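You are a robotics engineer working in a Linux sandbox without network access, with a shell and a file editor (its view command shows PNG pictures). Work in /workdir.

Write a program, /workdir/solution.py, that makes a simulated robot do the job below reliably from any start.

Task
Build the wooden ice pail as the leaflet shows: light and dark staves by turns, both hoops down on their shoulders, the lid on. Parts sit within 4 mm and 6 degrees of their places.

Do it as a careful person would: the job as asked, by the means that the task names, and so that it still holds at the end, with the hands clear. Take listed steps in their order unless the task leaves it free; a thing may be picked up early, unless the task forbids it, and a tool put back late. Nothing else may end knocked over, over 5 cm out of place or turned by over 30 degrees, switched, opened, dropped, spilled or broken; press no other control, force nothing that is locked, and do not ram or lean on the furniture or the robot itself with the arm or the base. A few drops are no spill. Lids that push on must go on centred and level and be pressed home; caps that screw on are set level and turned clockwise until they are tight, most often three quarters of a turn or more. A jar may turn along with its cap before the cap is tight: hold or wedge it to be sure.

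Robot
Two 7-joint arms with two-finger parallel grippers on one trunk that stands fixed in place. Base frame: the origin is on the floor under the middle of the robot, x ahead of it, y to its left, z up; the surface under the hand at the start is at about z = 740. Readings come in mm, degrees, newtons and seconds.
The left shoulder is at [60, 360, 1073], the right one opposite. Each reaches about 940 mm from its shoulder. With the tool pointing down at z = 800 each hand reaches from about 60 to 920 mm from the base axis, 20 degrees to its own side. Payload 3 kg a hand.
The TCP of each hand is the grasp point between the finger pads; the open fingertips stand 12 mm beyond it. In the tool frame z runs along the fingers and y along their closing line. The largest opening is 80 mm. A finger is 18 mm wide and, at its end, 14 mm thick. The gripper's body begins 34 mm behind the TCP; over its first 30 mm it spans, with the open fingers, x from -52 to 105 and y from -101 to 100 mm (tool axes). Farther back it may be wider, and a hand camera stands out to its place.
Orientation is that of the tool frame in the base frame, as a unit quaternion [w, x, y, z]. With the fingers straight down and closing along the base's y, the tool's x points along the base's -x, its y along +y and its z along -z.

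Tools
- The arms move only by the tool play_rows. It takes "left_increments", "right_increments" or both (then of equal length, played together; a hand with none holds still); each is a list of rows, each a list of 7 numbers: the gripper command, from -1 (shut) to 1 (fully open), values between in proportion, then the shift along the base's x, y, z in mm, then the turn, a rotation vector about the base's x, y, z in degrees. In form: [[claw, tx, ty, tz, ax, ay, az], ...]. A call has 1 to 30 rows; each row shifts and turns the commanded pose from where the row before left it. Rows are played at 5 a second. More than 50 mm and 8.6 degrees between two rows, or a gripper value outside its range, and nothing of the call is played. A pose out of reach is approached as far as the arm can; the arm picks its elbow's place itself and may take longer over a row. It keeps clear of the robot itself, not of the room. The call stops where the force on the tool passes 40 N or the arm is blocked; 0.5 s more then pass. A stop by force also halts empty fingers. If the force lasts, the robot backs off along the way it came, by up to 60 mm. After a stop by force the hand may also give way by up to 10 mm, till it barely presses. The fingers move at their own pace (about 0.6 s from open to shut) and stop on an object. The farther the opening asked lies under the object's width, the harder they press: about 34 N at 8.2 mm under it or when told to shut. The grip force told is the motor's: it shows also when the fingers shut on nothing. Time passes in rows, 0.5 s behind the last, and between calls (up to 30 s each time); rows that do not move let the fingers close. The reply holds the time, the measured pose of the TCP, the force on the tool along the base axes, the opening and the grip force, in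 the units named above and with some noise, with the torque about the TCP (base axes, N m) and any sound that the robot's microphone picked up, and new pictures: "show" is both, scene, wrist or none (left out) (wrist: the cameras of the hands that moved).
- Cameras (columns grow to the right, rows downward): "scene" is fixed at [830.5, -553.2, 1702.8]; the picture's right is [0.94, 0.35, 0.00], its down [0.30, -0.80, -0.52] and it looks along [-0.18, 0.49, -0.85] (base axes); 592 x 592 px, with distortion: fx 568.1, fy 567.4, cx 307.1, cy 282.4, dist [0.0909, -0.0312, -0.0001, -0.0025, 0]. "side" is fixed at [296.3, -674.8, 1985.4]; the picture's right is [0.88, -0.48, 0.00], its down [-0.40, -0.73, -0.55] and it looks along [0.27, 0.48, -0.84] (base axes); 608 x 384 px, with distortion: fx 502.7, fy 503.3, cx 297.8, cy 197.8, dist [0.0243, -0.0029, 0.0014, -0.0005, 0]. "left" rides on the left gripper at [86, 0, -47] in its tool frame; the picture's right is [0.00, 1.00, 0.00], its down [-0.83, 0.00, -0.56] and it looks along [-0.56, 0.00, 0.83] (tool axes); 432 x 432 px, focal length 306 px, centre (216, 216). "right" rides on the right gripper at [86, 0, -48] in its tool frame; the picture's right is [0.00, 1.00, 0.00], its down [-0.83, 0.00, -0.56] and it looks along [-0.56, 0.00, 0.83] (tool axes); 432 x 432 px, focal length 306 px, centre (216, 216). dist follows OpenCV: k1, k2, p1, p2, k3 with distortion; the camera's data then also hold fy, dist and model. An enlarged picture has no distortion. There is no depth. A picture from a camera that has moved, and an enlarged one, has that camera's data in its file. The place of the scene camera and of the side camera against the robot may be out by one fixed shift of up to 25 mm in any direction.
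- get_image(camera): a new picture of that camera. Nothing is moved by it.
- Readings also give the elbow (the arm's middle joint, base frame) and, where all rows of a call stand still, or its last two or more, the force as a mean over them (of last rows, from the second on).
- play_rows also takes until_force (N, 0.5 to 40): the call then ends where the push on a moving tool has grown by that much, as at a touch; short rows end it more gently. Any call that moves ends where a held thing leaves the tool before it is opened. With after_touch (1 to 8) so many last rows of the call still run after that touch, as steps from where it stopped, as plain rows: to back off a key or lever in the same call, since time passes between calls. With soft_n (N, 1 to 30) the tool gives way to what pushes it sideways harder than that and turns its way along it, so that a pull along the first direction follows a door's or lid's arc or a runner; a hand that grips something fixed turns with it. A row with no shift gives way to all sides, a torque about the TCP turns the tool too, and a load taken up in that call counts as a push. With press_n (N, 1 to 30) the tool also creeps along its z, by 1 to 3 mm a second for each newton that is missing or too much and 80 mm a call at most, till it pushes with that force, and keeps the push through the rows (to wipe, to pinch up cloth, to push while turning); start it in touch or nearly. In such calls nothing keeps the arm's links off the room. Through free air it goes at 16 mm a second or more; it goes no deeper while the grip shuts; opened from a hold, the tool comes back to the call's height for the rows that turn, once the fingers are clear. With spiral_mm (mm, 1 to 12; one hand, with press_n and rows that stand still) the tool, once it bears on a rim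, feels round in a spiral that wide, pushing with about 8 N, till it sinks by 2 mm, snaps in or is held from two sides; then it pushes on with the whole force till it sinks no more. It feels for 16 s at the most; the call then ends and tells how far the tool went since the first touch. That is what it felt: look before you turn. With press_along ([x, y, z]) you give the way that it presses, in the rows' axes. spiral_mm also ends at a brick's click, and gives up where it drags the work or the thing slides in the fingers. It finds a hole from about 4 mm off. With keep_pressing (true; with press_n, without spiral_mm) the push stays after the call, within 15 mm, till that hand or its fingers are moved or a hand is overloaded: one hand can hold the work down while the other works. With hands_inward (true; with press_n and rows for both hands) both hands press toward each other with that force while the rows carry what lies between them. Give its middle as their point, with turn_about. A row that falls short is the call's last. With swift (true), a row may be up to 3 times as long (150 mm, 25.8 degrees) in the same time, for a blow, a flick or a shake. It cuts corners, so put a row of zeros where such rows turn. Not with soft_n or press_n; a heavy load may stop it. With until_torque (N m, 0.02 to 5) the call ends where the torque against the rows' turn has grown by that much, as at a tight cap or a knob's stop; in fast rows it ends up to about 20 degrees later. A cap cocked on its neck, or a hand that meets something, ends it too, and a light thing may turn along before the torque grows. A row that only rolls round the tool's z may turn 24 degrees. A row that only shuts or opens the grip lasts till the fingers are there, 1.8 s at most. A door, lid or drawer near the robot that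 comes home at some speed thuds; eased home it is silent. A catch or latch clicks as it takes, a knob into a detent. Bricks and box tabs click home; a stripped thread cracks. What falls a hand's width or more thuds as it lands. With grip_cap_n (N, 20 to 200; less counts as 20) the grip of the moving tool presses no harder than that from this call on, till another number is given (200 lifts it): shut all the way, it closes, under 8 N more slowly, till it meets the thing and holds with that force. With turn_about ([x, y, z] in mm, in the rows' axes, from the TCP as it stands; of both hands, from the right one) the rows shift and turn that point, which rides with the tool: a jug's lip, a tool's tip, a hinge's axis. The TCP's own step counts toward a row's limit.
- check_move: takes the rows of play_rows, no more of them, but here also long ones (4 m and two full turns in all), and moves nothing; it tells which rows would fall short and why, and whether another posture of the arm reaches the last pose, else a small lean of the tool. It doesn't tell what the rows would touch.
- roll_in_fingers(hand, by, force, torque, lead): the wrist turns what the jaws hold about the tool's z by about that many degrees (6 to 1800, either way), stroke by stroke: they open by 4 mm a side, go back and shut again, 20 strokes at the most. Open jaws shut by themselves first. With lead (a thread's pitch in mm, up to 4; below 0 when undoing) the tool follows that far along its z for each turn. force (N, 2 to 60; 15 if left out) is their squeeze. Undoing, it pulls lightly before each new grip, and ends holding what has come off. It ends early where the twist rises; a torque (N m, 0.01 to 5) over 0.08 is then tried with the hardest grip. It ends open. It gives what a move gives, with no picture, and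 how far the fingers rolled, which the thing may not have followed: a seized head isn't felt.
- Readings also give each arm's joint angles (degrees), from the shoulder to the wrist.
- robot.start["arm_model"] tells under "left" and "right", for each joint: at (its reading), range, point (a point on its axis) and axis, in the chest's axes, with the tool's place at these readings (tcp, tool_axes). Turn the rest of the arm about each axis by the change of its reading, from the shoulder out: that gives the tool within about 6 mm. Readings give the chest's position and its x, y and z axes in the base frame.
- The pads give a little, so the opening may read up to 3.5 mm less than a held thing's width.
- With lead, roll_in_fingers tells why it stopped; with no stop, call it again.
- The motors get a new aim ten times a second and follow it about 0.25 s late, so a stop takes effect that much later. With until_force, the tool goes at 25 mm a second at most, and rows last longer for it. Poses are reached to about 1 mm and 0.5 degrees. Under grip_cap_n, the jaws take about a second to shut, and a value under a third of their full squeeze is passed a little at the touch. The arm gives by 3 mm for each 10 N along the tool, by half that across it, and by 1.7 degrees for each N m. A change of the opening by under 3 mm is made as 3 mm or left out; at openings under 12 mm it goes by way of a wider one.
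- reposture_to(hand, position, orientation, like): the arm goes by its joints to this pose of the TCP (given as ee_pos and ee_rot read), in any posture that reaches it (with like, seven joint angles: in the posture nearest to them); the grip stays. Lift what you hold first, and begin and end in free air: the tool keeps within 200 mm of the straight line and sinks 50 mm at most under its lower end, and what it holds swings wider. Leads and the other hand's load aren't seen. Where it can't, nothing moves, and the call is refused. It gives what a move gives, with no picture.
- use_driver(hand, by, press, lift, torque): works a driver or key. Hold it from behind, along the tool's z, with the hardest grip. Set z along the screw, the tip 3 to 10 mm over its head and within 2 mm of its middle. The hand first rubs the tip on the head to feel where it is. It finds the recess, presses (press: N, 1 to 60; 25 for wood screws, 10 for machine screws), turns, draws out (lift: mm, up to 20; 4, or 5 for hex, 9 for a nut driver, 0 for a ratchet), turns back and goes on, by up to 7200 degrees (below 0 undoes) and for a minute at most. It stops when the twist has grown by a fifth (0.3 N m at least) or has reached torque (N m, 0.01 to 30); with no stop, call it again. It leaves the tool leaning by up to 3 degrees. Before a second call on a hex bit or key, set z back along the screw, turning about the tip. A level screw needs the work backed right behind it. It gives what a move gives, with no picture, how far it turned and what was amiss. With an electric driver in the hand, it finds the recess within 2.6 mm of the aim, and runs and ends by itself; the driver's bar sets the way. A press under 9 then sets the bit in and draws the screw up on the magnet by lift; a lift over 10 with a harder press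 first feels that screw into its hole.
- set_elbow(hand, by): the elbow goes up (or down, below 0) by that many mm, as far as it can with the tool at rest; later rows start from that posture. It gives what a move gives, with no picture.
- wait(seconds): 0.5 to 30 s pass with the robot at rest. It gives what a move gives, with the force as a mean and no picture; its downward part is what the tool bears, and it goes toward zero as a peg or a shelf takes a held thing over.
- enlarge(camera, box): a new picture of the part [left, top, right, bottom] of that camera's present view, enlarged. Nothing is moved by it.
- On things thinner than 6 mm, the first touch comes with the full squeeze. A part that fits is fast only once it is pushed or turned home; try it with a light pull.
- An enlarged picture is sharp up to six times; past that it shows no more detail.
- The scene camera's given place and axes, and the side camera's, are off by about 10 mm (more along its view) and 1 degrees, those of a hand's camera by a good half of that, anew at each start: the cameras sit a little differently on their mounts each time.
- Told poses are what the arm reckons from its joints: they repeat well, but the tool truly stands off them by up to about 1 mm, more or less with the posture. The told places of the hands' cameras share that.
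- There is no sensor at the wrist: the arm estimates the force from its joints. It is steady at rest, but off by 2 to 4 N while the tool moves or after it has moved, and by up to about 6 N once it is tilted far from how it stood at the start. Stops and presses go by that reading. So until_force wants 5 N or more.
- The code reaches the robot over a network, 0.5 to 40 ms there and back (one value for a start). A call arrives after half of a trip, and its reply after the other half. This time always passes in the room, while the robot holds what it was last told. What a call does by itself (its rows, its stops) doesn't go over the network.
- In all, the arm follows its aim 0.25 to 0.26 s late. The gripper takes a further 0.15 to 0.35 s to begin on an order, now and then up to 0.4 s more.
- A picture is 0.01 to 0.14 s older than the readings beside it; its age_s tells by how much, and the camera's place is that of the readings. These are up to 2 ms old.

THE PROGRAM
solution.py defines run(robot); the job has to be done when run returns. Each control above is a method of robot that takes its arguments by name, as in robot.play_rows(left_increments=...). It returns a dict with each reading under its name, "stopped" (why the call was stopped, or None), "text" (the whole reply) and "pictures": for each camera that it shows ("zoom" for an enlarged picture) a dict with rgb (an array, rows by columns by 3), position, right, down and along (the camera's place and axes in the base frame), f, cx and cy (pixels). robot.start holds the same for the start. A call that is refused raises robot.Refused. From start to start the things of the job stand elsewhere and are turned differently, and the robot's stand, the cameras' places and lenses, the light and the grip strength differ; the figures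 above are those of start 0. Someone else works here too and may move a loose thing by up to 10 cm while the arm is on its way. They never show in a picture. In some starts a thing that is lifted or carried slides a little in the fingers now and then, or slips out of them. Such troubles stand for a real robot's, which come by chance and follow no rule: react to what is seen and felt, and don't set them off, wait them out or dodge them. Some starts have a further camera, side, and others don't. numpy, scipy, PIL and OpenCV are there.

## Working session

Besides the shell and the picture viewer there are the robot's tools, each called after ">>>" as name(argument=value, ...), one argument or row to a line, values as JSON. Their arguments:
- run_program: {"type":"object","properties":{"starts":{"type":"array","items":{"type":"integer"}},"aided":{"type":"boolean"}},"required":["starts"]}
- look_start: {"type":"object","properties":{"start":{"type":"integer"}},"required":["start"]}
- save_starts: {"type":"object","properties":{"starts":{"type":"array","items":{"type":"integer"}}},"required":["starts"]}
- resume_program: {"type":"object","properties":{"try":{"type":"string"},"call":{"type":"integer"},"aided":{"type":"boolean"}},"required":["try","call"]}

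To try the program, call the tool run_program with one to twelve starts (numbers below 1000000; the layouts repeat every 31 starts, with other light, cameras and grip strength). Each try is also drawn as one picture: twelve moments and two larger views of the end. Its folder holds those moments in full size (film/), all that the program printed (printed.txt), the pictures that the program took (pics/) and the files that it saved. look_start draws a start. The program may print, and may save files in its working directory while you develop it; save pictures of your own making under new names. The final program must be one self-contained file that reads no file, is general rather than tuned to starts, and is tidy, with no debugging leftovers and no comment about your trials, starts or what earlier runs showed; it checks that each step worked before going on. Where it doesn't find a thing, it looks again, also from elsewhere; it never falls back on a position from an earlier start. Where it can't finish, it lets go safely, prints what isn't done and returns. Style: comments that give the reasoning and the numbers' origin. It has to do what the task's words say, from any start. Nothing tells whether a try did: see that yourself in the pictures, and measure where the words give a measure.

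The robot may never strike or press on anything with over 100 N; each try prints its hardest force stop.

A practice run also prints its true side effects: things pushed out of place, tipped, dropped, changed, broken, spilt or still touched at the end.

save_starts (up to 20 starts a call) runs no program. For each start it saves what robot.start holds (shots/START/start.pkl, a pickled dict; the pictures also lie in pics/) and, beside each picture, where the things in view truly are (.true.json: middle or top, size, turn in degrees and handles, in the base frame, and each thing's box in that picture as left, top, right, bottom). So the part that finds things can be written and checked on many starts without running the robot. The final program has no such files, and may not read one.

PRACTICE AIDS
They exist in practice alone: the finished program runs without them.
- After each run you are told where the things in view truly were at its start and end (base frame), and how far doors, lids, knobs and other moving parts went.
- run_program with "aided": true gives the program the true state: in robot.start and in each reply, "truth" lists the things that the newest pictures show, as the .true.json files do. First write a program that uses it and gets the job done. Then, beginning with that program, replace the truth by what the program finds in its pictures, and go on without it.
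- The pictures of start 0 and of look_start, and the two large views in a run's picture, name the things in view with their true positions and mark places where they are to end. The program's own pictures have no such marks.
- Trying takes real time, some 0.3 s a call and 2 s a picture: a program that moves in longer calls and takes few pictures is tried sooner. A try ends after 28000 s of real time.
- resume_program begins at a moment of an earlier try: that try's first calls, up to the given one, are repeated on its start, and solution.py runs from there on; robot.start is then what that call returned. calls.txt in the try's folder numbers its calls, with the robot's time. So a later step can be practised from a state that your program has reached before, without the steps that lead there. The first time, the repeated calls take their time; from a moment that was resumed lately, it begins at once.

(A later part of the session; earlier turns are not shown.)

```bash
cd /workdir && cat src/30_vision.py
```

```text
# ------------------------------------------------------------------ vision

PICTURE, FOCAL = 432, 305.8
# How far a tool may truly stand off its told pose: shifts, then turns.
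TOOL_DOUBT = (0.7, 0.7, 0.7, 0.12, 0.12, 0.12)
# Between flat pads a part can only slide along them and turn about the closing line (tool axes).
PADS = (2, 0.25, 2, 0.7, 2, 0.25)
# Search width and tolerance in pixels for each round of a fit.
WIDE = ((14, 8), (10, 5), (6, 3), (4, 2), (3, 1.5), (2, 1))
NARROW = WIDE[2:]
TURNS = 12                      # edge directions that a search tells apart


def turn_of(normals):
    return np.round(np.arctan2(normals[:, 1], normals[:, 0]) * TURNS / np.pi).astype(int) % TURNS


def told_camera(picture):
    """The camera's pose as the robot tells it: x to the right, y down, z along the view."""
    axes = Rotation.from_matrix(np.array([picture[k] for k in ('right', 'down', 'along')]).T)
    return pose(picture['position'], axes.as_matrix())


class Node:
    """A pose relative to a parent (None: the base frame), and what is believed of it beforehand."""

    def __init__(self, T, doubt=TOOL_DOUBT, parent=None):
        self.parent = parent
        self.believe(doubt, T)

    def believe(self, doubt, T=None):
        """doubt: the likely errors, three shifts and three turns, along the parent's axes."""
        self.T = (self.T if T is None else T).copy()
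        self.prior, R = self.T.copy(), self.T[:3, :3]
        lever = self.T[:3, 3] if doubt is PADS else np.zeros(3)     # a held part turns about the TCP
        scale = np.block([[R, np.radians(np.cross(lever, R.T).T)], [np.zeros((3, 3)), R]]) / np.c_[list(doubt)]
        self.stiffness = scale.T @ scale

    def chain(self):
        return (self.parent.chain() if self.parent else []) + [self]

    def world(self):
        return self.parent.world() @ self.T if self.parent else self.T


class Thing:
    """A shape at a pose."""

    def __init__(self, name, shape, node=None):
        self.name, self.shape, self.node = name, shape, node

    def pose(self):
        return self.node.world()

    def middle(self):
        return apply(self.pose(), self.shape.middle)


class View:
    """A hand camera's picture.  tool is the hand's pose when it was taken and
    mount the camera's pose on the hand; a fit may adjust both."""

    def __init__(self, picture, tool, mount):
        self.told, self.tool, self.mount = tool, Node(tool), mount
        self.rgb, self.f = picture['rgb'], picture['f']
        self.centre = np.array([picture['cx'], picture['cy']]) - 0.5
        # The root evens out the grain between bright and dark faces.
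        self.image = cv2.GaussianBlur(np.sqrt(self.rgb.astype(np.float32) + 10), (0, 0), 0.7)
        self.hands = []         # the robot's hands, which hide things in this picture
        self.maps, self.heed = {}, np.ones((TURNS, PICTURE, PICTURE), np.uint8)

    def camera(self):
        return self.tool.world() @ self.mount.T

    def pixels(self, X):
        return self.f * X[..., :2] / np.maximum(X[..., 2:], 1.0) + self.centre

    def across(self, X, D):
        """Unit normals in the picture of edges along D at X, and their pixels per mm."""
        t = D[:, :2] - X[:, :2] / X[:, 2:] * D[:, 2:]
        length = norm(t, axis=1) + 1e-9
        return np.c_[-t[:, 1], t[:, 0]] / length[:, None], length * self.f / X[:, 2]

    def overlook(self, things):
        """From now on the edges of these things are no evidence for anything else."""
        self.maps, self.heed = {}, np.ones_like(self.heed)
        for thing in things:
            P, D, L = self.edges_of(thing, things)
            A = inv(self.camera()) @ thing.pose()
            X, D = apply(A, P), D @ A[:3, :3].T
            ends = [np.rint(self.pixels(X + side * L[:, None] * D)).astype(int).tolist() for side in (-0.7, 0.7)]
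            for a, b, turn in zip(*ends, turn_of(self.across(X, D)[0])):
                for k in range(turn - 2, turn + 3):
                    cv2.line(self.heed[k % TURNS], a, b, 0, 4)

    def unhidden(self, points, others):
        """Which points (base frame) are hidden neither by others nor by the fingers."""
        eye = self.camera()[:3, 3]
        seen = np.ones(len(points), bool)
        for other in list(others) + self.hands:
            if seen.any():
                back = inv(other.pose())
                seen[seen] = ~other.shape.hides(apply(back, eye), apply(back, points[seen]))
        return seen

    def shows(self, points, others=()):
        """Which points are in the picture and not hidden."""
        X = apply(inv(self.camera()), points)
        u = self.pixels(X)
        seen = (X[:, 2] > 20) & (u > 4).all(1) & (u < PICTURE - 5).all(1)
        seen[seen] = self.unhidden(points[seen], others)
        return seen

    def edges_of(self, thing, others):
        """The thing's edge points, tangents and lengths that this picture should show."""
        T = thing.pose()
        P, D, L = thing.shape.outline(apply(inv(T), self.camera()[:3, 3]))
        seen = self.shows(apply(T, P), [o for o in others if o is not thing])
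        return P[seen], D[seen], L[seen]

    def nearest_edges(self, u, normals, width, tolerance):
        """Along each normal: the offset of the likeliest edge, and its strength (0: none)."""
        steps = np.arange(-width - 1, width + 1.01, 0.5)
        along = np.c_[normals[:, 1], -normals[:, 0]]
        profile = 0
        for k in (-2, -1, 0, 1, 2):
            at = (u[:, None] + steps[None, :, None] * normals[:, None] + k * along[:, None]).astype(np.float32)
            profile = profile + cv2.remap(self.image, at[..., 0], at[..., 1], cv2.INTER_CUBIC,
                                          borderMode=cv2.BORDER_REPLICATE) / 5
        slope = norm(profile[:, 2:] - profile[:, :-2], axis=2)
        steps = steps[2:-2]
        a, b, c = slope[:, :-2], slope[:, 1:-1], slope[:, 2:]
        peak = (b > a) & (b >= c) & (b > 0.14)          # grain alone stays under this
        best = (peak * np.sqrt(b) * np.exp(-0.5 * (steps / tolerance) ** 2)).argmax(1)
        a, b, c, peak = (v[np.arange(len(u)), best] for v in (a, b, c, peak))
        return steps[best] + 0.25 * (a - c) / np.minimum(a - 2 * b + c, -1e-6), b * peak

    def edge_maps(self, spread):
        """For each edge direction, how much more edge lies within spread pixels than is usual there."""
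        if spread not in self.maps:
            gx, gy = (cv2.Sobel(self.image, cv2.CV_32F, *d) / 8 for d in ((1, 0), (0, 1)))
            c, s = (cv2.GaussianBlur(m.sum(2), (0, 0), 0.8) for m in (gx * gx - gy * gy, 2 * gx * gy))
            power = np.hypot(c, s)
            strength = power / (power + max(0.03, 8 * np.median(power)))
            angle = np.arctan2(s, c) / 2
            disc = cv2.getStructuringElement(cv2.MORPH_ELLIPSE, (2 * spread - 1,) * 2)
            maps = [self.heed[k] * strength * np.cos(angle - k * np.pi / TURNS) ** 16 for k in range(TURNS)]
            maps = np.array([cv2.GaussianBlur(cv2.dilate(m, disc), (0, 0), 0.5 * spread) for m in maps], np.float32)
            self.maps[spread] = maps - 0.7 * cv2.GaussianBlur(maps.mean(0), (0, 0), 4.0 * spread)
        return self.maps[spread]

    def scan(self, shape, T, shifts, step, others):
        """Edge evidence for the shape at T moved by each shift (base frame), which lie step mm
        apart, and the length of edge in pixels that it rests on."""
        camera = self.camera()
        A = inv(camera) @ T
        middle = apply(A, shape.middle)
        slack = self.f * (shape.radius + norm(shifts, axis=1).max()) / max(middle[2], 1.0)
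        if middle[2] < 40 or abs(self.pixels(middle) - PICTURE / 2).max() > PICTURE / 2 + slack:
            return 0.0, 0.0
        P, D, L = shape.outline(inv(A)[:3, 3])
        X = apply(A, P)
        keep = np.flatnonzero((X[:, 2] > 20) & self.unhidden(apply(T, P), others))
        if len(keep) < 8:
            return 0.0, 0.0
        every = len(keep) // 140 + 1
        X, D, L = X[keep[::every]], D[keep[::every]], L[keep[::every]] * every
        normals, scale = self.across(X, D @ A[:3, :3].T)
        maps = self.edge_maps(int(np.clip(round(0.6 * step * self.f / np.median(X[:, 2])), 1, 8)))
        u = self.pixels(X.astype(np.float32) + (shifts @ camera[:3, :3]).astype(np.float32)[:, None])
        u = np.rint(u).astype(np.int32)
        inside = ((u >= 0) & (u < PICTURE)).all(2)
        u *= inside[..., None]
        return (maps[turn_of(normals), u[..., 1], u[..., 0]] * inside) @ (L * scale), inside @ (L * scale)

    def colour(self, thing, others):
        """The median colour of the thing's faces, or None if too little of them shows."""
        T, camera = thing.pose(), self.camera()
        paint = thing.shape.paint
        paint = apply(T, paint[~thing.shape.hides(apply(inv(T), camera[:3, 3]), paint)])
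        paint = paint[self.shows(paint, [o for o in others if o is not thing])]
        if len(paint) < 4:
            return None
        u = np.rint(self.pixels(apply(inv(camera), paint))).astype(int)
        return np.median(self.rgb[u[:, 1], u[:, 0]], axis=0) + 1.0


def scan(views, shape, poses, shifts, step, others=(), count=1, ground=None):
    """Tries each pose at each shift; returns the best-scoring places, each well apart from the better
    ones.  With a Ground, each place is first lowered onto it, and left out if it couldn't stay there."""
    found = []
    for T in poses:
        moves = shifts
        if ground:
            T, moves = ground.rest(shape, T, shifts)
        if len(moves):
            sums, lengths = zip(*[v.scan(shape, T, moves, step, others) for v in views])
            # The added length keeps a few edges at a picture's border from scoring well.
            scores = sum(sums, np.zeros(len(moves))) / (sum(lengths) + 250.0)
            found.append((scores.max(), pose(moves[scores.argmax()]) @ T))
    best = []
    for _, T in sorted(found, key=lambda entry: -entry[0]):
        if len(best) < count and all(norm(T[:3, 3] - U[:3, 3]) > 2.5 * step for U in best):
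            best.append(T)
    return best


def search(views, shape, poses, half, step, others=(), count=1, ground=None):
    """Scans over the table, up to half (x, y) from each pose."""
    # What shows of a shape changes with its place, so a wide area is taken tile by tile.
    tiles = np.ceil(np.array(half) / 65.0).astype(int)
    reach = np.array(half) / tiles
    middles = grid(*[(2 * np.arange(n) - n + 1) * r for n, r in zip(tiles, reach)], [0])
    return scan(views, shape, [pose(m) @ T for m in middles for T in poses],
                grid(span(reach[0], step), span(reach[1], step), [0]), step, others, count, ground)


class Match:
    """A thing's edge points in one view, paired with edges found in the picture."""

    def __init__(self, view, thing, edges, width, tolerance):
        self.view, self.thing = view, thing
        P, D, L = edges
        A = inv(view.camera()) @ thing.pose()
        X = apply(A, P)
        u = view.pixels(X)
        self.normals, scale = view.across(X, D @ A[:3, :3].T)
        offsets, strength = view.nearest_edges(u, self.normals, width, tolerance)
        self.points, self.found = P, u + offsets[:, None] * self.normals
        # Points that crowd together in the picture tell no more than one of them does.
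        self.share = np.minimum(1.0, L * scale / 6)
        self.weights = np.minimum(1.0, strength / 0.6) * self.share
        self.hits = (strength > 0) & (abs(offsets) < 1.3)
        self.marks = np.minimum(1.0, strength / 0.5) * np.exp(-0.5 * (offsets / np.hypot(0.8, 0.15 * scale)) ** 2)
        column, row = np.clip(np.rint(u), 0, PICTURE - 1).astype(int).T
        overlooked = view.heed[turn_of(self.normals), row, column] == 0
        self.marks[overlooked] = 0.0
        self.share[overlooked] *= 0.3

    def linearise(self, index):
        """Residuals in pixels, and their derivatives by the nodes in index."""
        view, camera = self.view, self.view.camera()
        W = apply(self.thing.pose(), self.points)
        X = apply(inv(camera), W)
        residuals = ((view.pixels(X) - self.found) * self.normals).sum(1)
        slope = np.c_[self.normals, -(self.normals * X[:, :2]).sum(1) / X[:, 2]] * (view.f / X[:, 2:])
        slope = slope @ camera[:3, :3].T
        frames = [(n, n.world(), 1) for n in self.thing.node.chain()]
        frames += [(n, n.world(), -1) for n in view.tool.chain()] + [(view.mount, camera, -1)]
        J = np.zeros((len(W), 6 * len(index)))
        for node, F, sign in frames:
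            if node in index:
                g = slope @ F[:3, :3]
                k = 6 * index[node]
                J[:, k:k + 6] += sign * np.c_[g, np.radians(np.cross(apply(inv(F), W), g))]
        return residuals, J


def adjust(matches, nodes, tolerance, rounds=3):
    """Gauss-Newton steps on the nodes; residuals well over tolerance count for little."""
    index = {node: k for k, node in enumerate(nodes)}
    for _ in range(rounds):
        H = block_diag(*[n.stiffness for n in nodes])
        b = H @ np.concatenate([to_vector(inv(n.prior) @ n.T) for n in nodes])
        for match in matches:
            r, J = match.linearise(index)
            # Neighbouring points err together, so each is credited with 1 px, not its own 0.2 px.
            w = match.weights / (1 + (r / (0.5 * tolerance)) ** 2)
            H += J.T @ (J * w[:, None])
            b += J.T @ (w * r)
        for node, d in zip(nodes, np.linalg.solve(H, -b).reshape(-1, 6)):
            node.T = node.T @ from_vector(d)


def pair_up(pairs, others, width, tolerance, cache=None):
    cache = {} if cache is None else cache
    for view, thing in pairs:
        if (view, thing) not in cache:
            cache[view, thing] = view.edges_of(thing, others)
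    return [Match(v, t, cache[v, t], width, tolerance) for v, t in pairs if len(cache[v, t][0]) >= 3]


def fit(pairs, nodes, others=(), schedule=WIDE):
    """Moves the nodes till each (view, thing) pair's edges lie on the picture's; returns the matches."""
    cache = {}
    for k, (width, tolerance) in enumerate(schedule):
        if k == 2:
            cache = {}          # what is hidden may have changed with the first, large steps
        adjust(pair_up(pairs, others, width, tolerance, cache), nodes, tolerance)
    return pair_up(pairs, others, 2, 1, cache)


def support(matches, thing=None):
    """The share of a thing's expected edges that the pictures really show."""
    mine = [m for m in matches if thing is None or m.thing is thing]
    return sum((m.share * m.marks).sum() for m in mine) / (sum(m.share.sum() for m in mine) + 3.0)
```

```bash
cd /workdir && cat src/40_arm.py; cat /tmp/peek.py; cat dev/hooks.py; cat mk.sh
```

```text
# -------------------------------------------------------------------- arms

DOWN = np.diag([-1.0, 1.0, -1.0])       # fingers straight down, camera on the robot's side
# From the arm model: the wrist's centre lies 207 mm behind the TCP and 88 mm beside the tool's
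# axis, and gets 719 mm from the shoulder when the elbow is straight.
WRIST_BEHIND, WRIST_BESIDE, STRETCH_LIMIT = 207.0, 88.0, 712.0
# Joint 7 lets the tool turn from -119 to 209 degrees (mirrored on the left) against the arm's heading.
ROLL_RANGE = (-119.0, 209.0)


def tool_axes(yaw, tilt=0.0):
    """Tool axes turned by yaw; tilt above 0 swings the fingers away from the camera's side."""
    return rot('z', yaw) @ rot('y', -tilt) @ DOWN


class Arm:
    def __init__(self, robot, name):
        self.robot, self.name = robot, name
        self.side = 1 if name == 'right' else -1
        self.shoulder = np.array([60.0, -360.0 * self.side, 1073.0])
        self.claw, self.held, self.stopped = 1.0, None, None
        self.reply, self.told_mounts = robot.get_image(camera=name), []
        # The told mount is off by about 6 mm and 0.6 degrees.
        self.mount = Node(self.told_mount(self.reply['pictures'][name]), (7, 7, 7, 0.7, 0.7, 0.7))
        self.node = Node(np.eye(4))     # what is held hangs on this
        self.grip, self.source = None, None     # the Grip with which it is held, and the tool pose it was taken at
        # The joints stick and slip, so the tool is at up to 0.5 mm from its aim.
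        self.at = self.aim = self.measured()

    @property
    def at(self):
        return self.node.T

    @at.setter
    def at(self, T):
        self.node.T = T

    def read(self, key):
        return self.reply[f'{self.name}_{key}']

    def measured(self):
        w, x, y, z = self.read('ee_rot')
        return pose(self.read('ee_pos'), Rotation.from_quat([x, y, z, w]).as_matrix())

    def told_mount(self, picture):
        """Where the robot takes the camera to sit on the hand.  The tool's pose is told less
        finely than the camera's, so this is a mean over all pictures up to the given one."""
        self.told_mounts.append(to_vector(inv(self.measured()) @ told_camera(picture)))
        return from_vector(np.mean(self.told_mounts, axis=0))

    def width(self):
        return self.read('grip_width')

    def is_empty(self):
        return self.width() < 1.0

    def holds(self):
        """Whether the opening fits the held part; the pads give by up to 3.5 mm."""
        return max(self.grip.width - 3.8, 1.0) < self.width() < self.grip.width + 2.5

    def stretch(self, T):
        """How far from the shoulder the wrist's centre has to be for a tool pose (or many)."""
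        z = T[..., :3, 2]
        v = T[..., :3, 3] - WRIST_BEHIND * z - self.shoulder
        return np.hypot((v * z).sum(-1), norm(np.cross(v, z), axis=-1) - WRIST_BESIDE)

    def angles(self, T):
        """A tool pose's yaw, unwound as joint 7 has to take it, and its swing off the vertical."""
        x, y, z, w = Rotation.from_matrix(T[:3, :3] @ DOWN).as_quat()
        ahead = heading(T[:3, 3] - self.shoulder)
        middle = ahead + self.side * np.mean(ROLL_RANGE)
        yaw = middle + wrap(2 * np.degrees(np.arctan2(z, w)) - middle)
        return yaw, Rotation.from_matrix(rot('z', -yaw) @ T[:3, :3] @ DOWN).as_rotvec(degrees=True)

    def roll_room(self, T):
        """Roughly how many degrees joint 7 has left at a tool pose."""
        roll = self.side * (self.angles(T)[0] - heading(T[:3, 3] - self.shoulder))
        return min(roll - ROLL_RANGE[0], ROLL_RANGE[1] - roll)

    def between(self, A, B, step, turn):
        """Poses from A (left out) to B, at most step mm and turn degrees apart.  The swing turns
        along with the yaw, so a part that is upright at both ends is upright all the way."""
        (yaw_a, swing_a), (yaw_b, swing_b) = self.angles(A), self.angles(B)
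        rows = max(norm(B[:3, 3] - A[:3, 3]) / step, (abs(yaw_b - yaw_a) + norm(swing_b - swing_a)) / turn)
        return [pose(A[:3, 3] + t * (B[:3, 3] - A[:3, 3]),
                     rot('z', yaw_a + t * (yaw_b - yaw_a))
                     @ from_vector(np.r_[0, 0, 0, swing_a + t * (swing_b - swing_a)])[:3, :3] @ DOWN)
                for t in np.linspace(0, 1, max(1, int(np.ceil(rows))) + 1)[1:]]

    def path(self, targets, step, turn=8.0, start=None):
        starts = [self.aim if start is None else start] + list(targets)
        return [T for A, B in zip(starts, targets) for T in self.between(A, B, step, turn)]

    def within_reach(self, T, limit=STRETCH_LIMIT - 15):
        """The pose, drawn level towards the shoulder as far as the arm needs."""
        while self.stretch(T) > limit and norm((T[:3, 3] - self.shoulder)[:2]) > 300:
            T = pose(-4 * direction(heading(T[:3, 3] - self.shoulder))) @ T
        return T

    def route(self, A, B, height):
        """Corners of a way from A up to a height of the TCP, across, and down to B."""
        up, over = (raised(T, max(0.0, height - T[2, 3])) for T in (A, B))
        across = [self.within_reach(T) for T in self.between(up, over, 90.0, 24.0)[:-1]]
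        return [up] + across + [over, B]

    def rows(self, poses):
        rows = []
        for A, B in zip([self.aim] + poses, poses):
            turn = Rotation.from_matrix(B[:3, :3] @ A[:3, :3].T).as_rotvec(degrees=True)
            rows.append([float(v) for v in (self.claw, *(B[:3, 3] - A[:3, 3]), *turn)])
        return rows

    def can_follow(self, targets):
        """Whether the robot's own check finds the straight moves through targets in reach."""
        rows = self.rows(self.path(targets, 400.0, 60.0))
        try:
            return 'every row is in reach' in self.robot.check_move(**{f'{self.name}_increments': rows})['text']
        except self.robot.Refused:      # more rows or turns than one check takes: the model has to do
            return True

    def play(self, poses, **options):
        """Plays the poses; False if the robot stopped on the way."""
        for k in range(0, len(poses), 30):
            chunk = poses[k:k + 30]
            self.reply = self.robot.play_rows(**{f'{self.name}_increments': self.rows(chunk)}, **options)
            self.at, self.aim, self.stopped = self.measured(), chunk[-1], self.reply['stopped']
            if self.stopped:
                self.aim = self.at
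                return False
        return True

    def move(self, *targets, step=40.0):
        """Straight moves through free air, begun and ended gently so that a held part isn't jerked."""
        corners = [self.aim] + self.path(targets, step)
        corners = corners[:1] + [B for A, B in zip(corners, corners[1:]) if norm(to_vector(inv(A) @ B)) > 0.01]
        poses = []
        for k, (A, B) in enumerate(zip(corners, corners[1:])):
            poses += self.between(A, B, step / 2.5, 3.5) if k in (0, len(corners) - 2) else [B]
        if not self.play(poses):
            raise Setback(f'the {self.name} arm was stopped on its way: {self.stopped}')

    def reposture(self, T, joints):
        """Goes to a pose by the joints, in the posture nearest to the one given; False if refused."""
        x, y, z, w = Rotation.from_matrix(T[:3, :3]).as_quat()
        try:
            self.reply = self.robot.reposture_to(hand=self.name, position=T[:3, 3].tolist(),
                                                 orientation=[w, x, y, z], like=list(joints))
        except self.robot.Refused:
            return False
        self.at = self.aim = self.measured()
        return not self.reply['stopped']

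    def feel(self, target, force, step=4.0):
        """A slow straight move that ends at a touch; True if nothing was touched."""
        return self.play(self.path([target], step, 1.0), until_force=force)

    def ease(self):
        """Takes the push off a hand that bears down on something, so that it won't drop as it lets go."""
        if self.at[2, 3] - self.aim[2, 3] > 1.5:
            self.play([raised(self.aim, self.at[2, 3] - self.aim[2, 3] - 1.0)])

    def put_down(self, T, slow):
        """Goes straight down to T or to a touch, the last mm of the way slowly."""
        if self.feel(raised(T, slow), 7, 4.0):
            self.feel(T, 7, 1.2)
        self.ease()

    def settle(self):
        self.reply = self.robot.wait(seconds=0.5)
        self.at = self.measured()

    def trim(self):
        """Moves on by what the tool lacks of its aim; but half of that is the joints' sticking, and is left."""
        goal, self.aim = self.aim, self.aim @ from_vector(0.5 * to_vector(inv(self.aim) @ self.at))
        self.play([goal])

    def jaws(self, opening):
        """Sets the opening (0: shut with the full squeeze) and waits for the fingers."""
        claw = float(np.clip(opening / 40.0 - 1, -1, 1))
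        if claw != self.claw:
            self.claw = claw
            self.play([self.aim])

    def camera_pose(self, point, distance, yaw, tilt=0.0):
        """The tool pose that has a point in the middle of the picture."""
        axes = tool_axes(yaw, tilt)
        return pose(point - axes @ (self.mount.T[:3, 3] + distance * self.mount.T[:3, 2]), axes)

    def picture(self, points=None, margin=10.0):
        """A View, enlarged to the points (base frame) and margin mm round them."""
        box = None
        if points is not None:
            X = apply(inv(self.at @ self.mount.T), points)
            X = X[X[:, 2] > 20]
            if len(X):
                u = FOCAL * X[:, :2] / X[:, 2:] + PICTURE / 2
                pad = FOCAL * margin / X[:, 2:]
                low, high = np.clip((u - pad).min(0), 0, PICTURE), np.clip((u + pad).max(0), 0, PICTURE)
                size = int(max((high - low).max(), PICTURE / 6))        # sharp up to six times
                corner = np.clip((low + high - size) / 2, 0, PICTURE - size).astype(int)
                if size < 0.9 * PICTURE:
                    box = [int(v) for v in (*corner, *(corner + size))]
        self.reply = self.robot.enlarge(camera=self.name, box=box) if box else self.robot.get_image(camera=self.name)
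        picture = self.reply['pictures']['zoom' if box else self.name]
        self.at = told_camera(picture) @ inv(self.told_mount(picture))
        view = View(picture, self.at, self.mount)
        view.hands = [Thing('fingers', hand_shape(finger_boxes(self.width())), view.tool)]
        # After a stop the aim is known only roughly; on average it lies where the tool does.
        self.aim = self.aim @ from_vector(0.3 * to_vector(inv(self.aim) @ self.at))
        return view




def run(robot):
    job = Job(robot)
    for arm in job.arms:
        for k in range(4):
            arm.settle(); arm.picture()
        for k in range(5):
            arm.move(arm.aim @ from_vector((10, 15, -5, 3, 4, 20)))
            arm.settle(); arm.picture(np.array([[700, 200 * -arm.side, 760.]]), 60)
        N = pose((85.9, 0, -47.7), rot('y', -34.22) @ rot('z', 90))
        print(np.array([to_vector(inv(N) @ from_vector(v)) for v in arm.told_mounts]).round(2))
    print(sorted(arm.reply.keys()))


# ======== DEV HOOKS ========
TOLD_MOUNT = pose((85.9, 0, -47.7), rot('y', -34.22) @ rot('z', 90))
import pickle, time as _time, traceback, os, functools
np.set_printoptions(precision=2, suppress=True, linewidth=170)
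_T0 = _time.time(); _LOG = open('log.txt', 'w'); _N = [0]; _J = [None]; _R = [None]; _DEPTH = [0]
def note(*a):
    r = _R[0]
    print(f'[{r.n:4d} t{r.t:6.1f}]' + ' ' * _DEPTH[0], *a, file=_LOG, flush=True)
class Rec:
    def __init__(s, r): s.r = r; s.start = r.start; s.Refused = r.Refused; s.n = 0; s.t = 0; s.truth = None; s.pics = []; s.elbow = 0; s.relbow = 0
    def __getattr__(s, n):
        f = getattr(s.r, n)
        def g(**k):
            s.n += 1
            try: o = f(**k)
            except s.Refused as e: note('REFUSED', n, str(e)[:300]); raise
            s.t = o.get('time', s.t) or s.t
            if 'left_elbow' in o: s.elbow = max(s.elbow, o['left_elbow'][1]); s.relbow = min(s.relbow, o['right_elbow'][1])
            if o.get('truth'): s.truth = o['truth']
            if n in ('get_image', 'enlarge'): s.pics.append((s.n, list(o['pictures'].values())[0]))
            if o.get('stopped'):
                h = 'left' if 'left_increments' in k else 'right'
                note('STOP', o['stopped'][10:75], o.get(h + '_contact_force'), o.get(h + '_ee_pos'), 'w', o.get(h + '_grip_width'), *([o.get(h + '_elbow'), o.get(h + '_joint angles')] if 'asked' not in o['stopped'] else []), [l for l in o['text'].split('\n') if 'sound' in l or 'heard' in l])
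            elif n == 'check_move' and 'every row' not in o['text']: note('check', o['text'][:200].replace('\n', ' '))
            elif 'text' in o and n == 'play_rows':
                ex = [l for l in o['text'].split('\n') if any(w in l for w in ('sound', 'heard', 'short'))]
                if ex: note('TEXT', ex)
            return o
        return g
_CASES = []
def _overlay(view, things, others, tag, n):
    j = _J[0]; r = j.arms[0].robot; arm = [a for a in j.arms if a.mount is view.mount][0]
    _CASES.append(dict(n=n, tag=tag, pic=view.index, tool=view.tool.T.copy(), mount=view.mount.T.copy(), arm=arm.name, width=arm.width(), subject=j.things().index(things[0]),
                       things=[(t.name, t.kind, t.pose().copy(), t.seat) for t in j.things()]))
    k = 1.5
    im = cv2.resize(view.rgb, None, fx=k, fy=k, interpolation=cv2.INTER_CUBIC)
    for t in things:
        e = view.edges_of(t, others)
        if len(e[0]) < 3: continue
        m = Match(view, t, e, 2, 1)
        u = view.pixels(apply(inv(view.camera()) @ t.pose(), e[0]))
        for p, h in zip(u, m.hits):
            cv2.circle(im, tuple(int(round(v * 16)) for v in (p + 0.5) * k - 0.5), 14, (0, 255, 0) if h else (255, 0, 0), -1, cv2.LINE_AA, 4)
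    cv2.imwrite(f'o{n:04d}_{tag}.jpg', im[::-1, ::-1, ::-1], [cv2.IMWRITE_JPEG_QUALITY, 85])
def _v(T): return to_vector(T)
def _wrap(cls, name, after=None, before=None):
    if not hasattr(cls, name): return
    f = getattr(cls, name)
    @functools.wraps(f)
    def g(self, *a, **k):
        if before: before(self, *a, **k)
        _DEPTH[0] += 1
        try: r = f(self, *a, **k)
        except Setback as e:
            if not getattr(e, 'noted', 0): note('SETBACK in', name, e, _sups()); e.noted = 1; _flush(_J[0], _J[0].things(), 'fail') if _J[0].things() else 0
            raise
        finally: _DEPTH[0] -= 1
        if after: after(self, r, *a, **k)
        return r
    setattr(cls, name, g)
_last = {}
_pic = Arm.picture
def _picture(self, *a, **k):
    v = _pic(self, *a, **k); v.index = len(self.robot.pics) - 1; _last.setdefault('views', []).append((self.robot.n, v)); return v
Arm.picture = _picture
_sup = support
def support(*a, **k):
    r = _sup(*a, **k); _last.setdefault('sup', []).append(round(float(r), 2)); return r
def _sups():
    s = _last.pop('sup', []); return s if len(s) < 9 else s[:4] + ['..'] + s[-4:]
def _after_measure(s, r, arm, held_too):
    p = arm.held; place = _last['place']
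    note('meas', held_too, 'off', _v(inv(s.foot.pose() @ place) @ p.pose()), 'inhand', _v(p.node.T @ inv(_last['grip0'])), 'foot', _v(s.foot.pose())[[0, 1, 2, 5]], _sups(), 'F', arm.read('contact_force'))
    _flush(s, [p] + s.pail(), 'meas')
def _flush(s, things, tag):
    for n, v in _last.pop('views', []): _overlay(v, things, s.things(), tag, n)
def _after_look(s, r, arm, part, views):
    note('look', part.name, r, _v(part.pose()), _sups())
    _flush(s, [part], 'look')
def _after_lift(s, r, plan):
    arm, part = plan.arm, plan.part
    if not r: return note('take: moved')
    note('took', part.name, 'w', arm.width(), 'f', arm.read('finger_force'), 'inhand', _v(part.node.T @ inv(_last['grip0'])), _sups(), 'F', arm.read('contact_force'))
    _flush(s, [part], 'took')
def _after_inspect(s, r, part, place):
    note('inspect', part.name, _v(inv(s.foot.pose() @ place) @ part.pose()), 'foot', _v(s.foot.pose())[[0, 1, 2, 5]], _sups())
    _flush(s, [part] + [p for p in s.pail() if p is not part], 'insp')
def _after_lower(s, r, arm, place):
    note('lower', r, 'off', _v(inv(s.foot.pose() @ place) @ arm.held.pose()), 'F', arm.read('contact_force'), arm.read('wrist_torque'))
def _after_plan(s, r, part, ways, places, *a):
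    if not r: note('plan none', part.name); return
    arm, grip, place = r.arm, r.grip.T, r.place; _last['grip0'] = inv(grip); _last['place'] = place
    pick, put = part.pose() @ grip, s.foot.pose() @ place @ grip
    note('plan', part.name, arm.name, 'dislike %.0f' % r.grip.dislike, 'slot %.0f' % heading(place[:3, 0]), (s.foot.pose() @ place)[:2, 3], 'yaw %.0f>%.0f' % (arm.angles(pick)[0], arm.angles(put)[0]), 'tilt %.0f>%.0f' % (180 - lean(pick), -arm.angles(put)[1][1]), 'stretch %.0f %.0f' % (arm.stretch(pick), arm.stretch(put)), [b.name for b in r.blockers])
def _after_survey(s, r):
    for t in s.things(): note(t.name, _v(t.pose()))
    _flush(s, s.things(), 'survey')
def _checkpoint(s, part):
    robots = [a.robot for a in s.arms]; replies = [a.reply for a in s.arms]
    for a in s.arms: a.robot = a.reply = None
    state = {'mounts': [a.mount.T for a in s.arms], 'claws': [a.claw for a in s.arms], 'things': [(t.name, t.kind, t.node.T, t.seat) for t in s.things()]}
    for a, r, q in zip(s.arms, robots, replies): a.robot, a.reply = r, q
    pickle.dump(state, open(f'state{robots[0].n:04d}.pkl', 'wb'))
    note('=== add', part.name)
_wrap(Job, 'measure', _after_measure); _wrap(Job, 'look_at', _after_look); _wrap(Job, 'take', _after_lift); _wrap(Job, 'lift'); _wrap(Job, 'set_aside', None, lambda s, p, *a: note('ASIDE', p.name, p.middle(), 'lean %.0f' % lean(p.pose()))); _wrap(Job, 'put_back', None, lambda s, a: note('put back')); _wrap(Job, 'add'); _wrap(Job, 'draw_pail', None, lambda s, p, w: note('draw to', _v(w[0])[5], _v(w[-1]), 'from', _v(s.foot.pose()))); _wrap(Job, 'set_aside', lambda s, r, p, *a: (note('set aside', p.name, _v(p.pose()), _sups()), _flush(s, [p], 'aside'))); _wrap(Job, 'free_hands', lambda s, r: note('hands free')); _wrap(Job, 'look_round', _after_survey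); _wrap(Job, 'inspect', _after_inspect); _wrap(Job, 'reach_for'); _wrap(Job, 'plan', _after_plan)
_wrap(Job, 'survey', _after_survey); _wrap(Job, 'advance', None, _checkpoint)
_wrap(Job, 'calibrate', lambda s, r: note('calib', r, [_v(inv(TOLD_MOUNT) @ a.mount.T) for a in s.arms], _v(s.foot.pose()), _sups()))
_wrap(Job, 'find_foot', lambda s, r, v: note('foot', r and _v(r.pose()), _sups()))
_wrap(Job, 'find_board', lambda s, r, v: note('board', r and _v(r.pose()), _sups()))
_wrap(Job, 'find_staves', lambda s, r, v: note('staves', r, _sups()))
_wrap(Job, 'find', lambda s, r, p, *a, **k: note('find', p.name, r, _v(p.pose()), sorted(_last.pop('sup', []))[::-1][:6]))
_wrap(Job, 'lower', _after_lower)
_wrap(Arm, 'reposture', lambda s, r, T, *a: note('swung', s.name, r, T[:3, 3], s.read('joint angles'), s.read('elbow')) if abs(T[0, 3] - 500) > 0.01 or not r else 0)
_wrap(Job, 'find_again', lambda s, r, p, v: note('again', p.name, 'LOST' if p.lost else 'found', p.middle(), 'lean %.0f' % lean(p.pose()), 'xz %.2f' % p.pose()[2, 0], sorted(_last.pop('sup', []))[::-1][:6]), lambda s, p, v: _last.pop('sup', 0))
_wrap(Job, 'hand_over', lambda s, r, a: note('handed', r.width(), r.read('contact_force'), _v(r.held.node.T @ r.grip.T)), lambda s, a: note('hand over from', a.name, _v(a.grip.T), 'to', _v(second_grip(a.held.kind, a.grip).T)))
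_wrap(Job, 'check_held', lambda s, r, a: (note('check held', r, _v(a.held.node.T @ a.grip.T), _sups(), 'w', a.width()), _flush(s, [a.held], 'held')))
_wrap(Arm, 'trim', lambda s, r: note('trimmed', _v(inv(s.aim) @ s.at)), lambda s: note('trim', _v(inv(s.aim) @ s.at)))
_wrap(Job, 'set_down', lambda s, r, a, p: note('set down'))
def _parts_support(s, views):
    ms = pair_up(list(itertools.product(views, s.pail()[1:])), s.things(), 2, 1)
    note('PARTS', ' '.join('%s %.2f/%d' % (p.name[:2], _sup(ms, p), sum(m.share.sum() for m in ms if m.thing is p)) for p in s.pail()[1:]))
_wrap(Job, 'off_the_pail', lambda s, r, v: _last.pop('sup', 0), _parts_support)
_init = Job.__init__
def _job_init(self, robot):
    _J[0] = self; _R[0] = robot; _init(self, robot)
Job.__init__ = _job_init
_run = run
def run(robot):
    r = Rec(robot)
    try: _run(r)
    except Exception: traceback.print_exc(); note(traceback.format_exc())
    finally:
        pickle.dump(r.pics, open('pics.pkl', 'wb')); pickle.dump(_CASES, open('cases.pkl', 'wb'))
        print('calls', r.n, 'pics', len(r.pics), 'robot time', r.t, 'real %.0f' % (_time.time() - _T0), 'cpu %.0f' % _time.process_time(), 'elbows', r.elbow, r.relbow)
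#!/bin/bash
cd /workdir
if [ "$1" = final ]; then cat src/[0-9]*.py > solution.py; else cat src/[0-9]*.py dev/hooks.py $@ > solution.py; fi
python -m pyflakes solution.py 2>/dev/null; python -c "import solution" ; rm -f log.txt
```

```bash
cd /workdir && cat src/50_parts.py
```

```text
# ------------------------------------------------------------------- parts

# What is believed of a pose before a fit (likely errors: shifts, then turns).
STANDING = (20, 20, 0.7, 0.15, 0.15, 15)        # flat on the board
LOOSE = (20, 20, 5, 3, 3, 15)                   # at rest somewhere, perhaps over the board's edge
ANYHOW = (10, 10, 10, 10, 10, 10)               # dropped
KNOWN = (4, 4, 1, 0.6, 0.6, 3)                  # where it was last seen
PLACED = (2, 2, 2, 1.5, 1.5, 1.5)               # just let go of
SEATED = (0.4, 0.4, 0.3, 0.4, 0.4, 0.6)         # the play that the fits leave
# Support (see there) is about 0.6 to 0.9 for a true fit, and under 0.45 for chance edges.
SURE = 0.5


class Part(Thing):
    def __init__(self, name, kind, T):
        super().__init__(name, SHAPES[kind], Node(T, LOOSE))
        self.kind, self.seat = kind, None       # seat: its place on the foot, once it is there
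        self.tried = []                         # the tool poses at which it has been taken
        self.lost = False                       # whether it has to be searched for

    def put(self, T, doubt, parent=None):
        """Gives the part a pose relative to a parent node."""
        self.node.parent = parent
        self.node.believe(doubt, T)


def is_round(kind):
    return kind in ('liner', 'drain plate', 'lid')


def has_fallen(T):
    return lean(T) > 45


def spun(kind, T, turns):
    """A part's pose, turned by each angle about the vertical through its middle."""
    if is_round(kind) and lean(T) < 5:
        return [T]
    middle = apply(T, SHAPES[kind].middle)
    return [pose(middle) @ turned('z', a) @ pose(-middle) @ T for a in turns]


def standing(kind, point):
    """A part upright on the board, with its middle over a point."""
    return pose((*(point - SHAPES[kind].middle)[:2], BOARD_Z))


def attitudes(kind, point):
    """Poses, about 11 degrees apart and with the middle at a point, in which a dropped part may lie."""
    # A stave's and a hoop's other attitudes are lookalikes of these.
    for tip in np.arange(0, {'stave': 91, 'black hoop': 46, 'brass hoop': 46}.get(kind, 181), 11.25):
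        if kind == 'stave':         # unless nearly upright, it lies on a face, not on a bevelled side
            spins = np.arange(0, 360, 15) if tip < 20 else (-25, 0, 25) if tip < 90 else (-25, 0, 25, 180)
        else:
            spins = [0] if is_round(kind) else np.arange(0, 45, 7.5)
        turns = np.linspace(0, 360, 1 + int(35 * np.sin(np.radians(tip))), endpoint=False)
        for turn, spin in itertools.product(turns, spins):
            yield pose(point, rot('z', turn) @ rot('y', -tip) @ rot('z', spin)) @ pose(-SHAPES[kind].middle)


class Ground:
    """A map of the heights of the table and the things on it."""
    CELL, CORNER, SIZE = 2.0, np.array([200.0, -900.0]), (550, 900)

    def __init__(self, things):
        self.height = np.zeros(self.SIZE, np.float32)
        for thing in things:
            for corners in thing.shape.corners:
                corners = apply(thing.pose(), corners)
                top = np.zeros(self.SIZE, np.float32)
                cv2.fillConvexPoly(top, cv2.convexHull(self.cells(corners)[:, ::-1]), corners[:, 2].max())
                self.height = np.maximum(self.height, top)
        # Places are tried 6 mm apart, so a thing's outline counts as 2 mm smaller where
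        # it is in the way, and as 6 mm larger where it holds something up.
        self.firm, self.near = cv2.erode(self.height, np.ones((3, 3))), cv2.dilate(self.height, np.ones((7, 7)))

    def cells(self, points):
        return np.clip(np.rint((points[..., :2] - self.CORNER) / self.CELL), 0, np.array(self.SIZE) - 1).astype(np.int32)

    def under(self, points):
        return self.height[tuple(self.cells(points).T)]

    def rest(self, shape, T, shifts):
        """Lowers a shape from each shift of T; returns a pose, and the shifts of it at which the shape stays."""
        points, middle = apply(T, shape.sparse), apply(T, shape.middle)
        i, j = self.cells(points + shifts[:, None]).transpose(2, 0, 1)
        rise = (self.firm[i, j] - points[:, 2]).max(1)
        # An attitude that is 5 degrees off leaves up to 9 mm under what really touches.
        touches = (points[:, 2] + rise[:, None] < self.near[i, j] + 9) & (self.near[i, j] > 0)
        sides = (points - middle) @ (circle(1, 0, 8) @ rot('z', heading(T[:3, 2])).T).T > -4
        stays = (touches @ sides).all(1)
        if not stays.any():
            return T, []
        lift = np.median(rise[stays])
        return raised(T, lift), (shifts + (rise[:, None] - lift) * UP)[stays]


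def lookalikes(kind, T):
    """Poses in which a part has nearly the same outline as at T."""
    if kind.endswith('hoop'):           # only the lugs tell these apart
        return [T @ turned('z', a) for a in (0, 45, 90, 135)]
    middle = SHAPES[kind].middle
    flips = {'stave': 'xyz', 'liner': 'y'}.get(kind, '') if has_fallen(T) else ''
    poses = [T] + [T @ pose(middle) @ turned(axis, 180) @ pose(-middle) for axis in flips]
    # From afar the liner's two ends look alike, and a fall of this height doesn't turn it right over.
    return [U for U in poses if kind != 'liner' or lean(U) < 125]


def misfit(kind, A, B):
    """How far two poses of a part lie apart: mm at its middle, and degrees."""
    middle = SHAPES[kind].middle
    D = inv(A) @ B
    return norm(apply(D, middle) - middle), lean(D) if is_round(kind) else norm(to_vector(D)[3:])


def seats(kind, turns):
    """A part's places on the foot, one for each turn about the pail's axis."""
    at = {'stave': (STAVE_APOTHEM, 0, GROOVE_FLOOR),
          'black hoop': (0, 0, GROOVE_FLOOR + LOWER_SHOULDER),
          'brass hoop': (0, 0, GROOVE_FLOOR + UPPER_SHOULDER - 1),      # it sinks 1 mm past the shoulder's edge
          'liner': (0, 0, FOOT_TOP), 'drain plate': (0, 0, FOOT_TOP + LINER_FLOOR),
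          'lid': (0, 0, FOOT_TOP + LINER_HEIGHT - LID_PLUG)}[kind]
    return [turned('z', turn) @ pose(at) for turn in turns]


def joined(parts):
    """One shape out of several parts, in the first one's frame."""
    s = Shape()
    for part in parts:
        T, shape = inv(parts[0].pose()) @ part.pose(), part.shape
        s.points += list(apply(T, shape.points))
        s.tangents += list(shape.tangents @ T[:3, :3].T)
        s.lengths += list(shape.lengths)
        s.cloud += list(apply(T, shape.cloud))
        s.solids += [planes @ inv(T) for planes in shape.solids]
    return s.finish()


# ------------------------------------------------------------------- grips

# T: the tool's pose in the part's frame; dislike: a cost that ranks the grips; width: of the
# part between the pads; coming and leaving: the openings to come down with and to let go with;
# lead: the open fingers come down this far short of T (in the part's axes), and go on as far past it;
# axial: whether they have to come along their own axis, since one of them goes inside the part.
Grip = namedtuple('Grip', 'T dislike width coming leaving lead axial', defaults=(np.zeros(3), False))


def fingertip(tilt):
    """How far the corners of a tilted pad's end lie below and ahead of the TCP."""
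    c, s = np.cos(np.radians(tilt)), np.sin(np.radians(abs(tilt)))
    return 12 * c + 9 * s, 9 * c + 12 * s


def liner_grips(tilts):
    """By the top 12 mm of its wall: seated, the rim is only 14 mm higher than the staves."""
    for side, flip, tilt in grid(np.arange(0, 360, 30), (90, -90), tilts):
        at = 48.5 * direction(side) + (LINER_HEIGHT - 12 + fingertip(tilt)[0]) * UP
        yield Grip(pose(at, tool_axes(side + flip, tilt)), 0.6 * abs(tilt), 4, 26, 14, axial=abs(tilt) > 30)


def grips(kind):
    """The ways to hold a part while it is put on the pail.  A tilt about the closing line keeps
    the pads flat, and gains reach or room."""
    if kind == 'stave':
        # By the faces of the thin top step, 2 mm clear of the shoulder.
        for yaw, tilt in grid((90, -90), span(30, 7.5)):
            at = (4.05, 0, UPPER_SHOULDER + 2 + fingertip(tilt)[0])
            yield Grip(pose(at, tool_axes(yaw, tilt)), 0.25 * abs(tilt), 8.1, 30, 17)
    elif kind.endswith('hoop'):
        # By a lug, camera outside.  Friction alone lets the hoop droop in a weak grip, so the pads' corners
        # are set against the foot of its wall.  A tilt keeps the palm off the staves, but raises those corners.
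        for yaw, tilt in grid((0, 180), (0, 6, 11, 17, 23)):
            below, ahead = fingertip(tilt)
            at = -(SHAPES[kind].outer + ahead) * direction(yaw) + (below + 0.4) * UP
            yield Grip(pose(at, tool_axes(yaw, tilt)), 1.5 * tilt, 16, 32, 26, 1.2 * direction(yaw) - 0.6 * UP)
    elif kind == 'liner':
        yield from liner_grips(span(24, 12))
    else:
        # By the knob.
        for yaw, tilt in grid(np.arange(0, 360, 20), (0, 10, 20, -10, -20, -30, -40)):
            height, width = (81.0, 16) if kind == 'drain plate' else (max(37.0, 20.5 + fingertip(tilt)[0]), 26)
            yield Grip(pose(height * UP, tool_axes(yaw, tilt)), 0.4 * abs(tilt), width, width + 24, width + 12)


def spare_grips(kind):
    """More ways to take a part that lies awkwardly; they only serve to stand it on the board."""
    if kind.endswith('hoop'):
        outer = SHAPES[kind].outer
        for yaw, tilt in grid((0, 180), (0, 15, 30, 45)):       # by a lug, camera inside
            below, ahead = fingertip(tilt)
            at = -(outer + 1.2 + ahead) * direction(yaw) + (below + 1.0) * UP
            yield Grip(pose(at, tool_axes(yaw + 180, -tilt)), 25 + 0.4 * tilt, 16, 32, 26)
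        for side, flip, tilt in grid((45, 90, 135, 225, 270, 315), (90, -90), span(45, 15)):     # by the wall
            at = (outer - 1.45) * direction(side) + (fingertip(tilt)[0] + 1.0) * UP
            yield Grip(pose(at, tool_axes(side + flip, tilt)), 20 + 0.4 * abs(tilt), 2.9, 26, 14, axial=True)
    elif kind == 'liner':       # lying down, it takes half of the quarter turn at each end of the way
        yield from liner_grips((-45, -35, 35, 45))


def cross_grips(kind, swings):
    """The ways to take a stave across its width, or the drain plate across its post, with the
    tool swung off the part's axis by some angles."""
    if kind == 'stave':     # the middles of the pads come to lie on the outer edges of its bevels
        sections = [(thick, z, 2 * (21.18 + thick * TAN_22)) for thick, heights in (
            (13.05, (10, 22, 34)), (10.55, (55, 66, 77)), (8.1, [99])) for z in heights]
    else:
        sections = [(0, 42, 10), (0, 50, 10), (0, 79, 16)]
    for (x, z, width), swing, yaw in itertools.product(sections, swings, (0, 180)):
        yield Grip(pose((x, 0, z), tool_axes(yaw, swing)) @ pose((0, 0, -2.5)), 0.0, width, width + 20, width + 14)


def swing_of(grip):
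    """How far off the vertical the tool is when the part that it holds is upright."""
    return 180 - lean(grip.T)


def hand_boxes(opening):
    return np.vstack([finger_boxes(opening), BODY_BOXES])


def second_grip(kind, first):
    """The grip with which the other hand can take a part over and stand it up; None if there is no room."""
    hand = apply(first.T, hand_shape(hand_boxes(first.leaving)).cloud)
    for grip in sorted(cross_grips(kind, span(45, 15)), key=lambda grip: swing_of(grip) - 0.5 * grip.T[2, 3]):
        # Its camera has to be on the side away from the first hand.
        if grip.T[2, 3] > 54 and grip.T[:3, 0] @ first.T[:3, 2] > 0.1:
            poses = [inv(grip.T @ pose((0, 0, -back))) for back in (0, 20, 40, 70)]
            if (min(box_gap(hand_boxes(grip.coming), apply(T, hand)) for T in poses) > 8
                    and box_gap(BODY_BOXES, apply(poses[0], SHAPES[kind].cloud)) > 4):
                return grip._replace(dislike=0.3 * swing_of(grip) + 0.1 * (99 - grip.T[2, 3]))
    return None


def hang(part, axes, grip):
    """How far below the TCP a part may reach, should it slide by 8 mm and 10 degrees in the
    fingers; a hoop, held far from its middle, by 20 degrees."""
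    points, slide = apply(inv(grip), part.shape.cloud), 20 if part.kind.endswith('hoop') else 10
    return 8 - min((points @ (axes @ rot('y', turn))[2]).min() for turn in (-slide, 0, slide))


def box_gap(boxes, points):
    """The least distance between boxes and points."""
    if not len(points):
        return np.inf
    outside = np.maximum(boxes[:, None, 0] - points, points - boxes[:, None, 1])
    return norm(np.maximum(outside, 0), axis=2).min()
```

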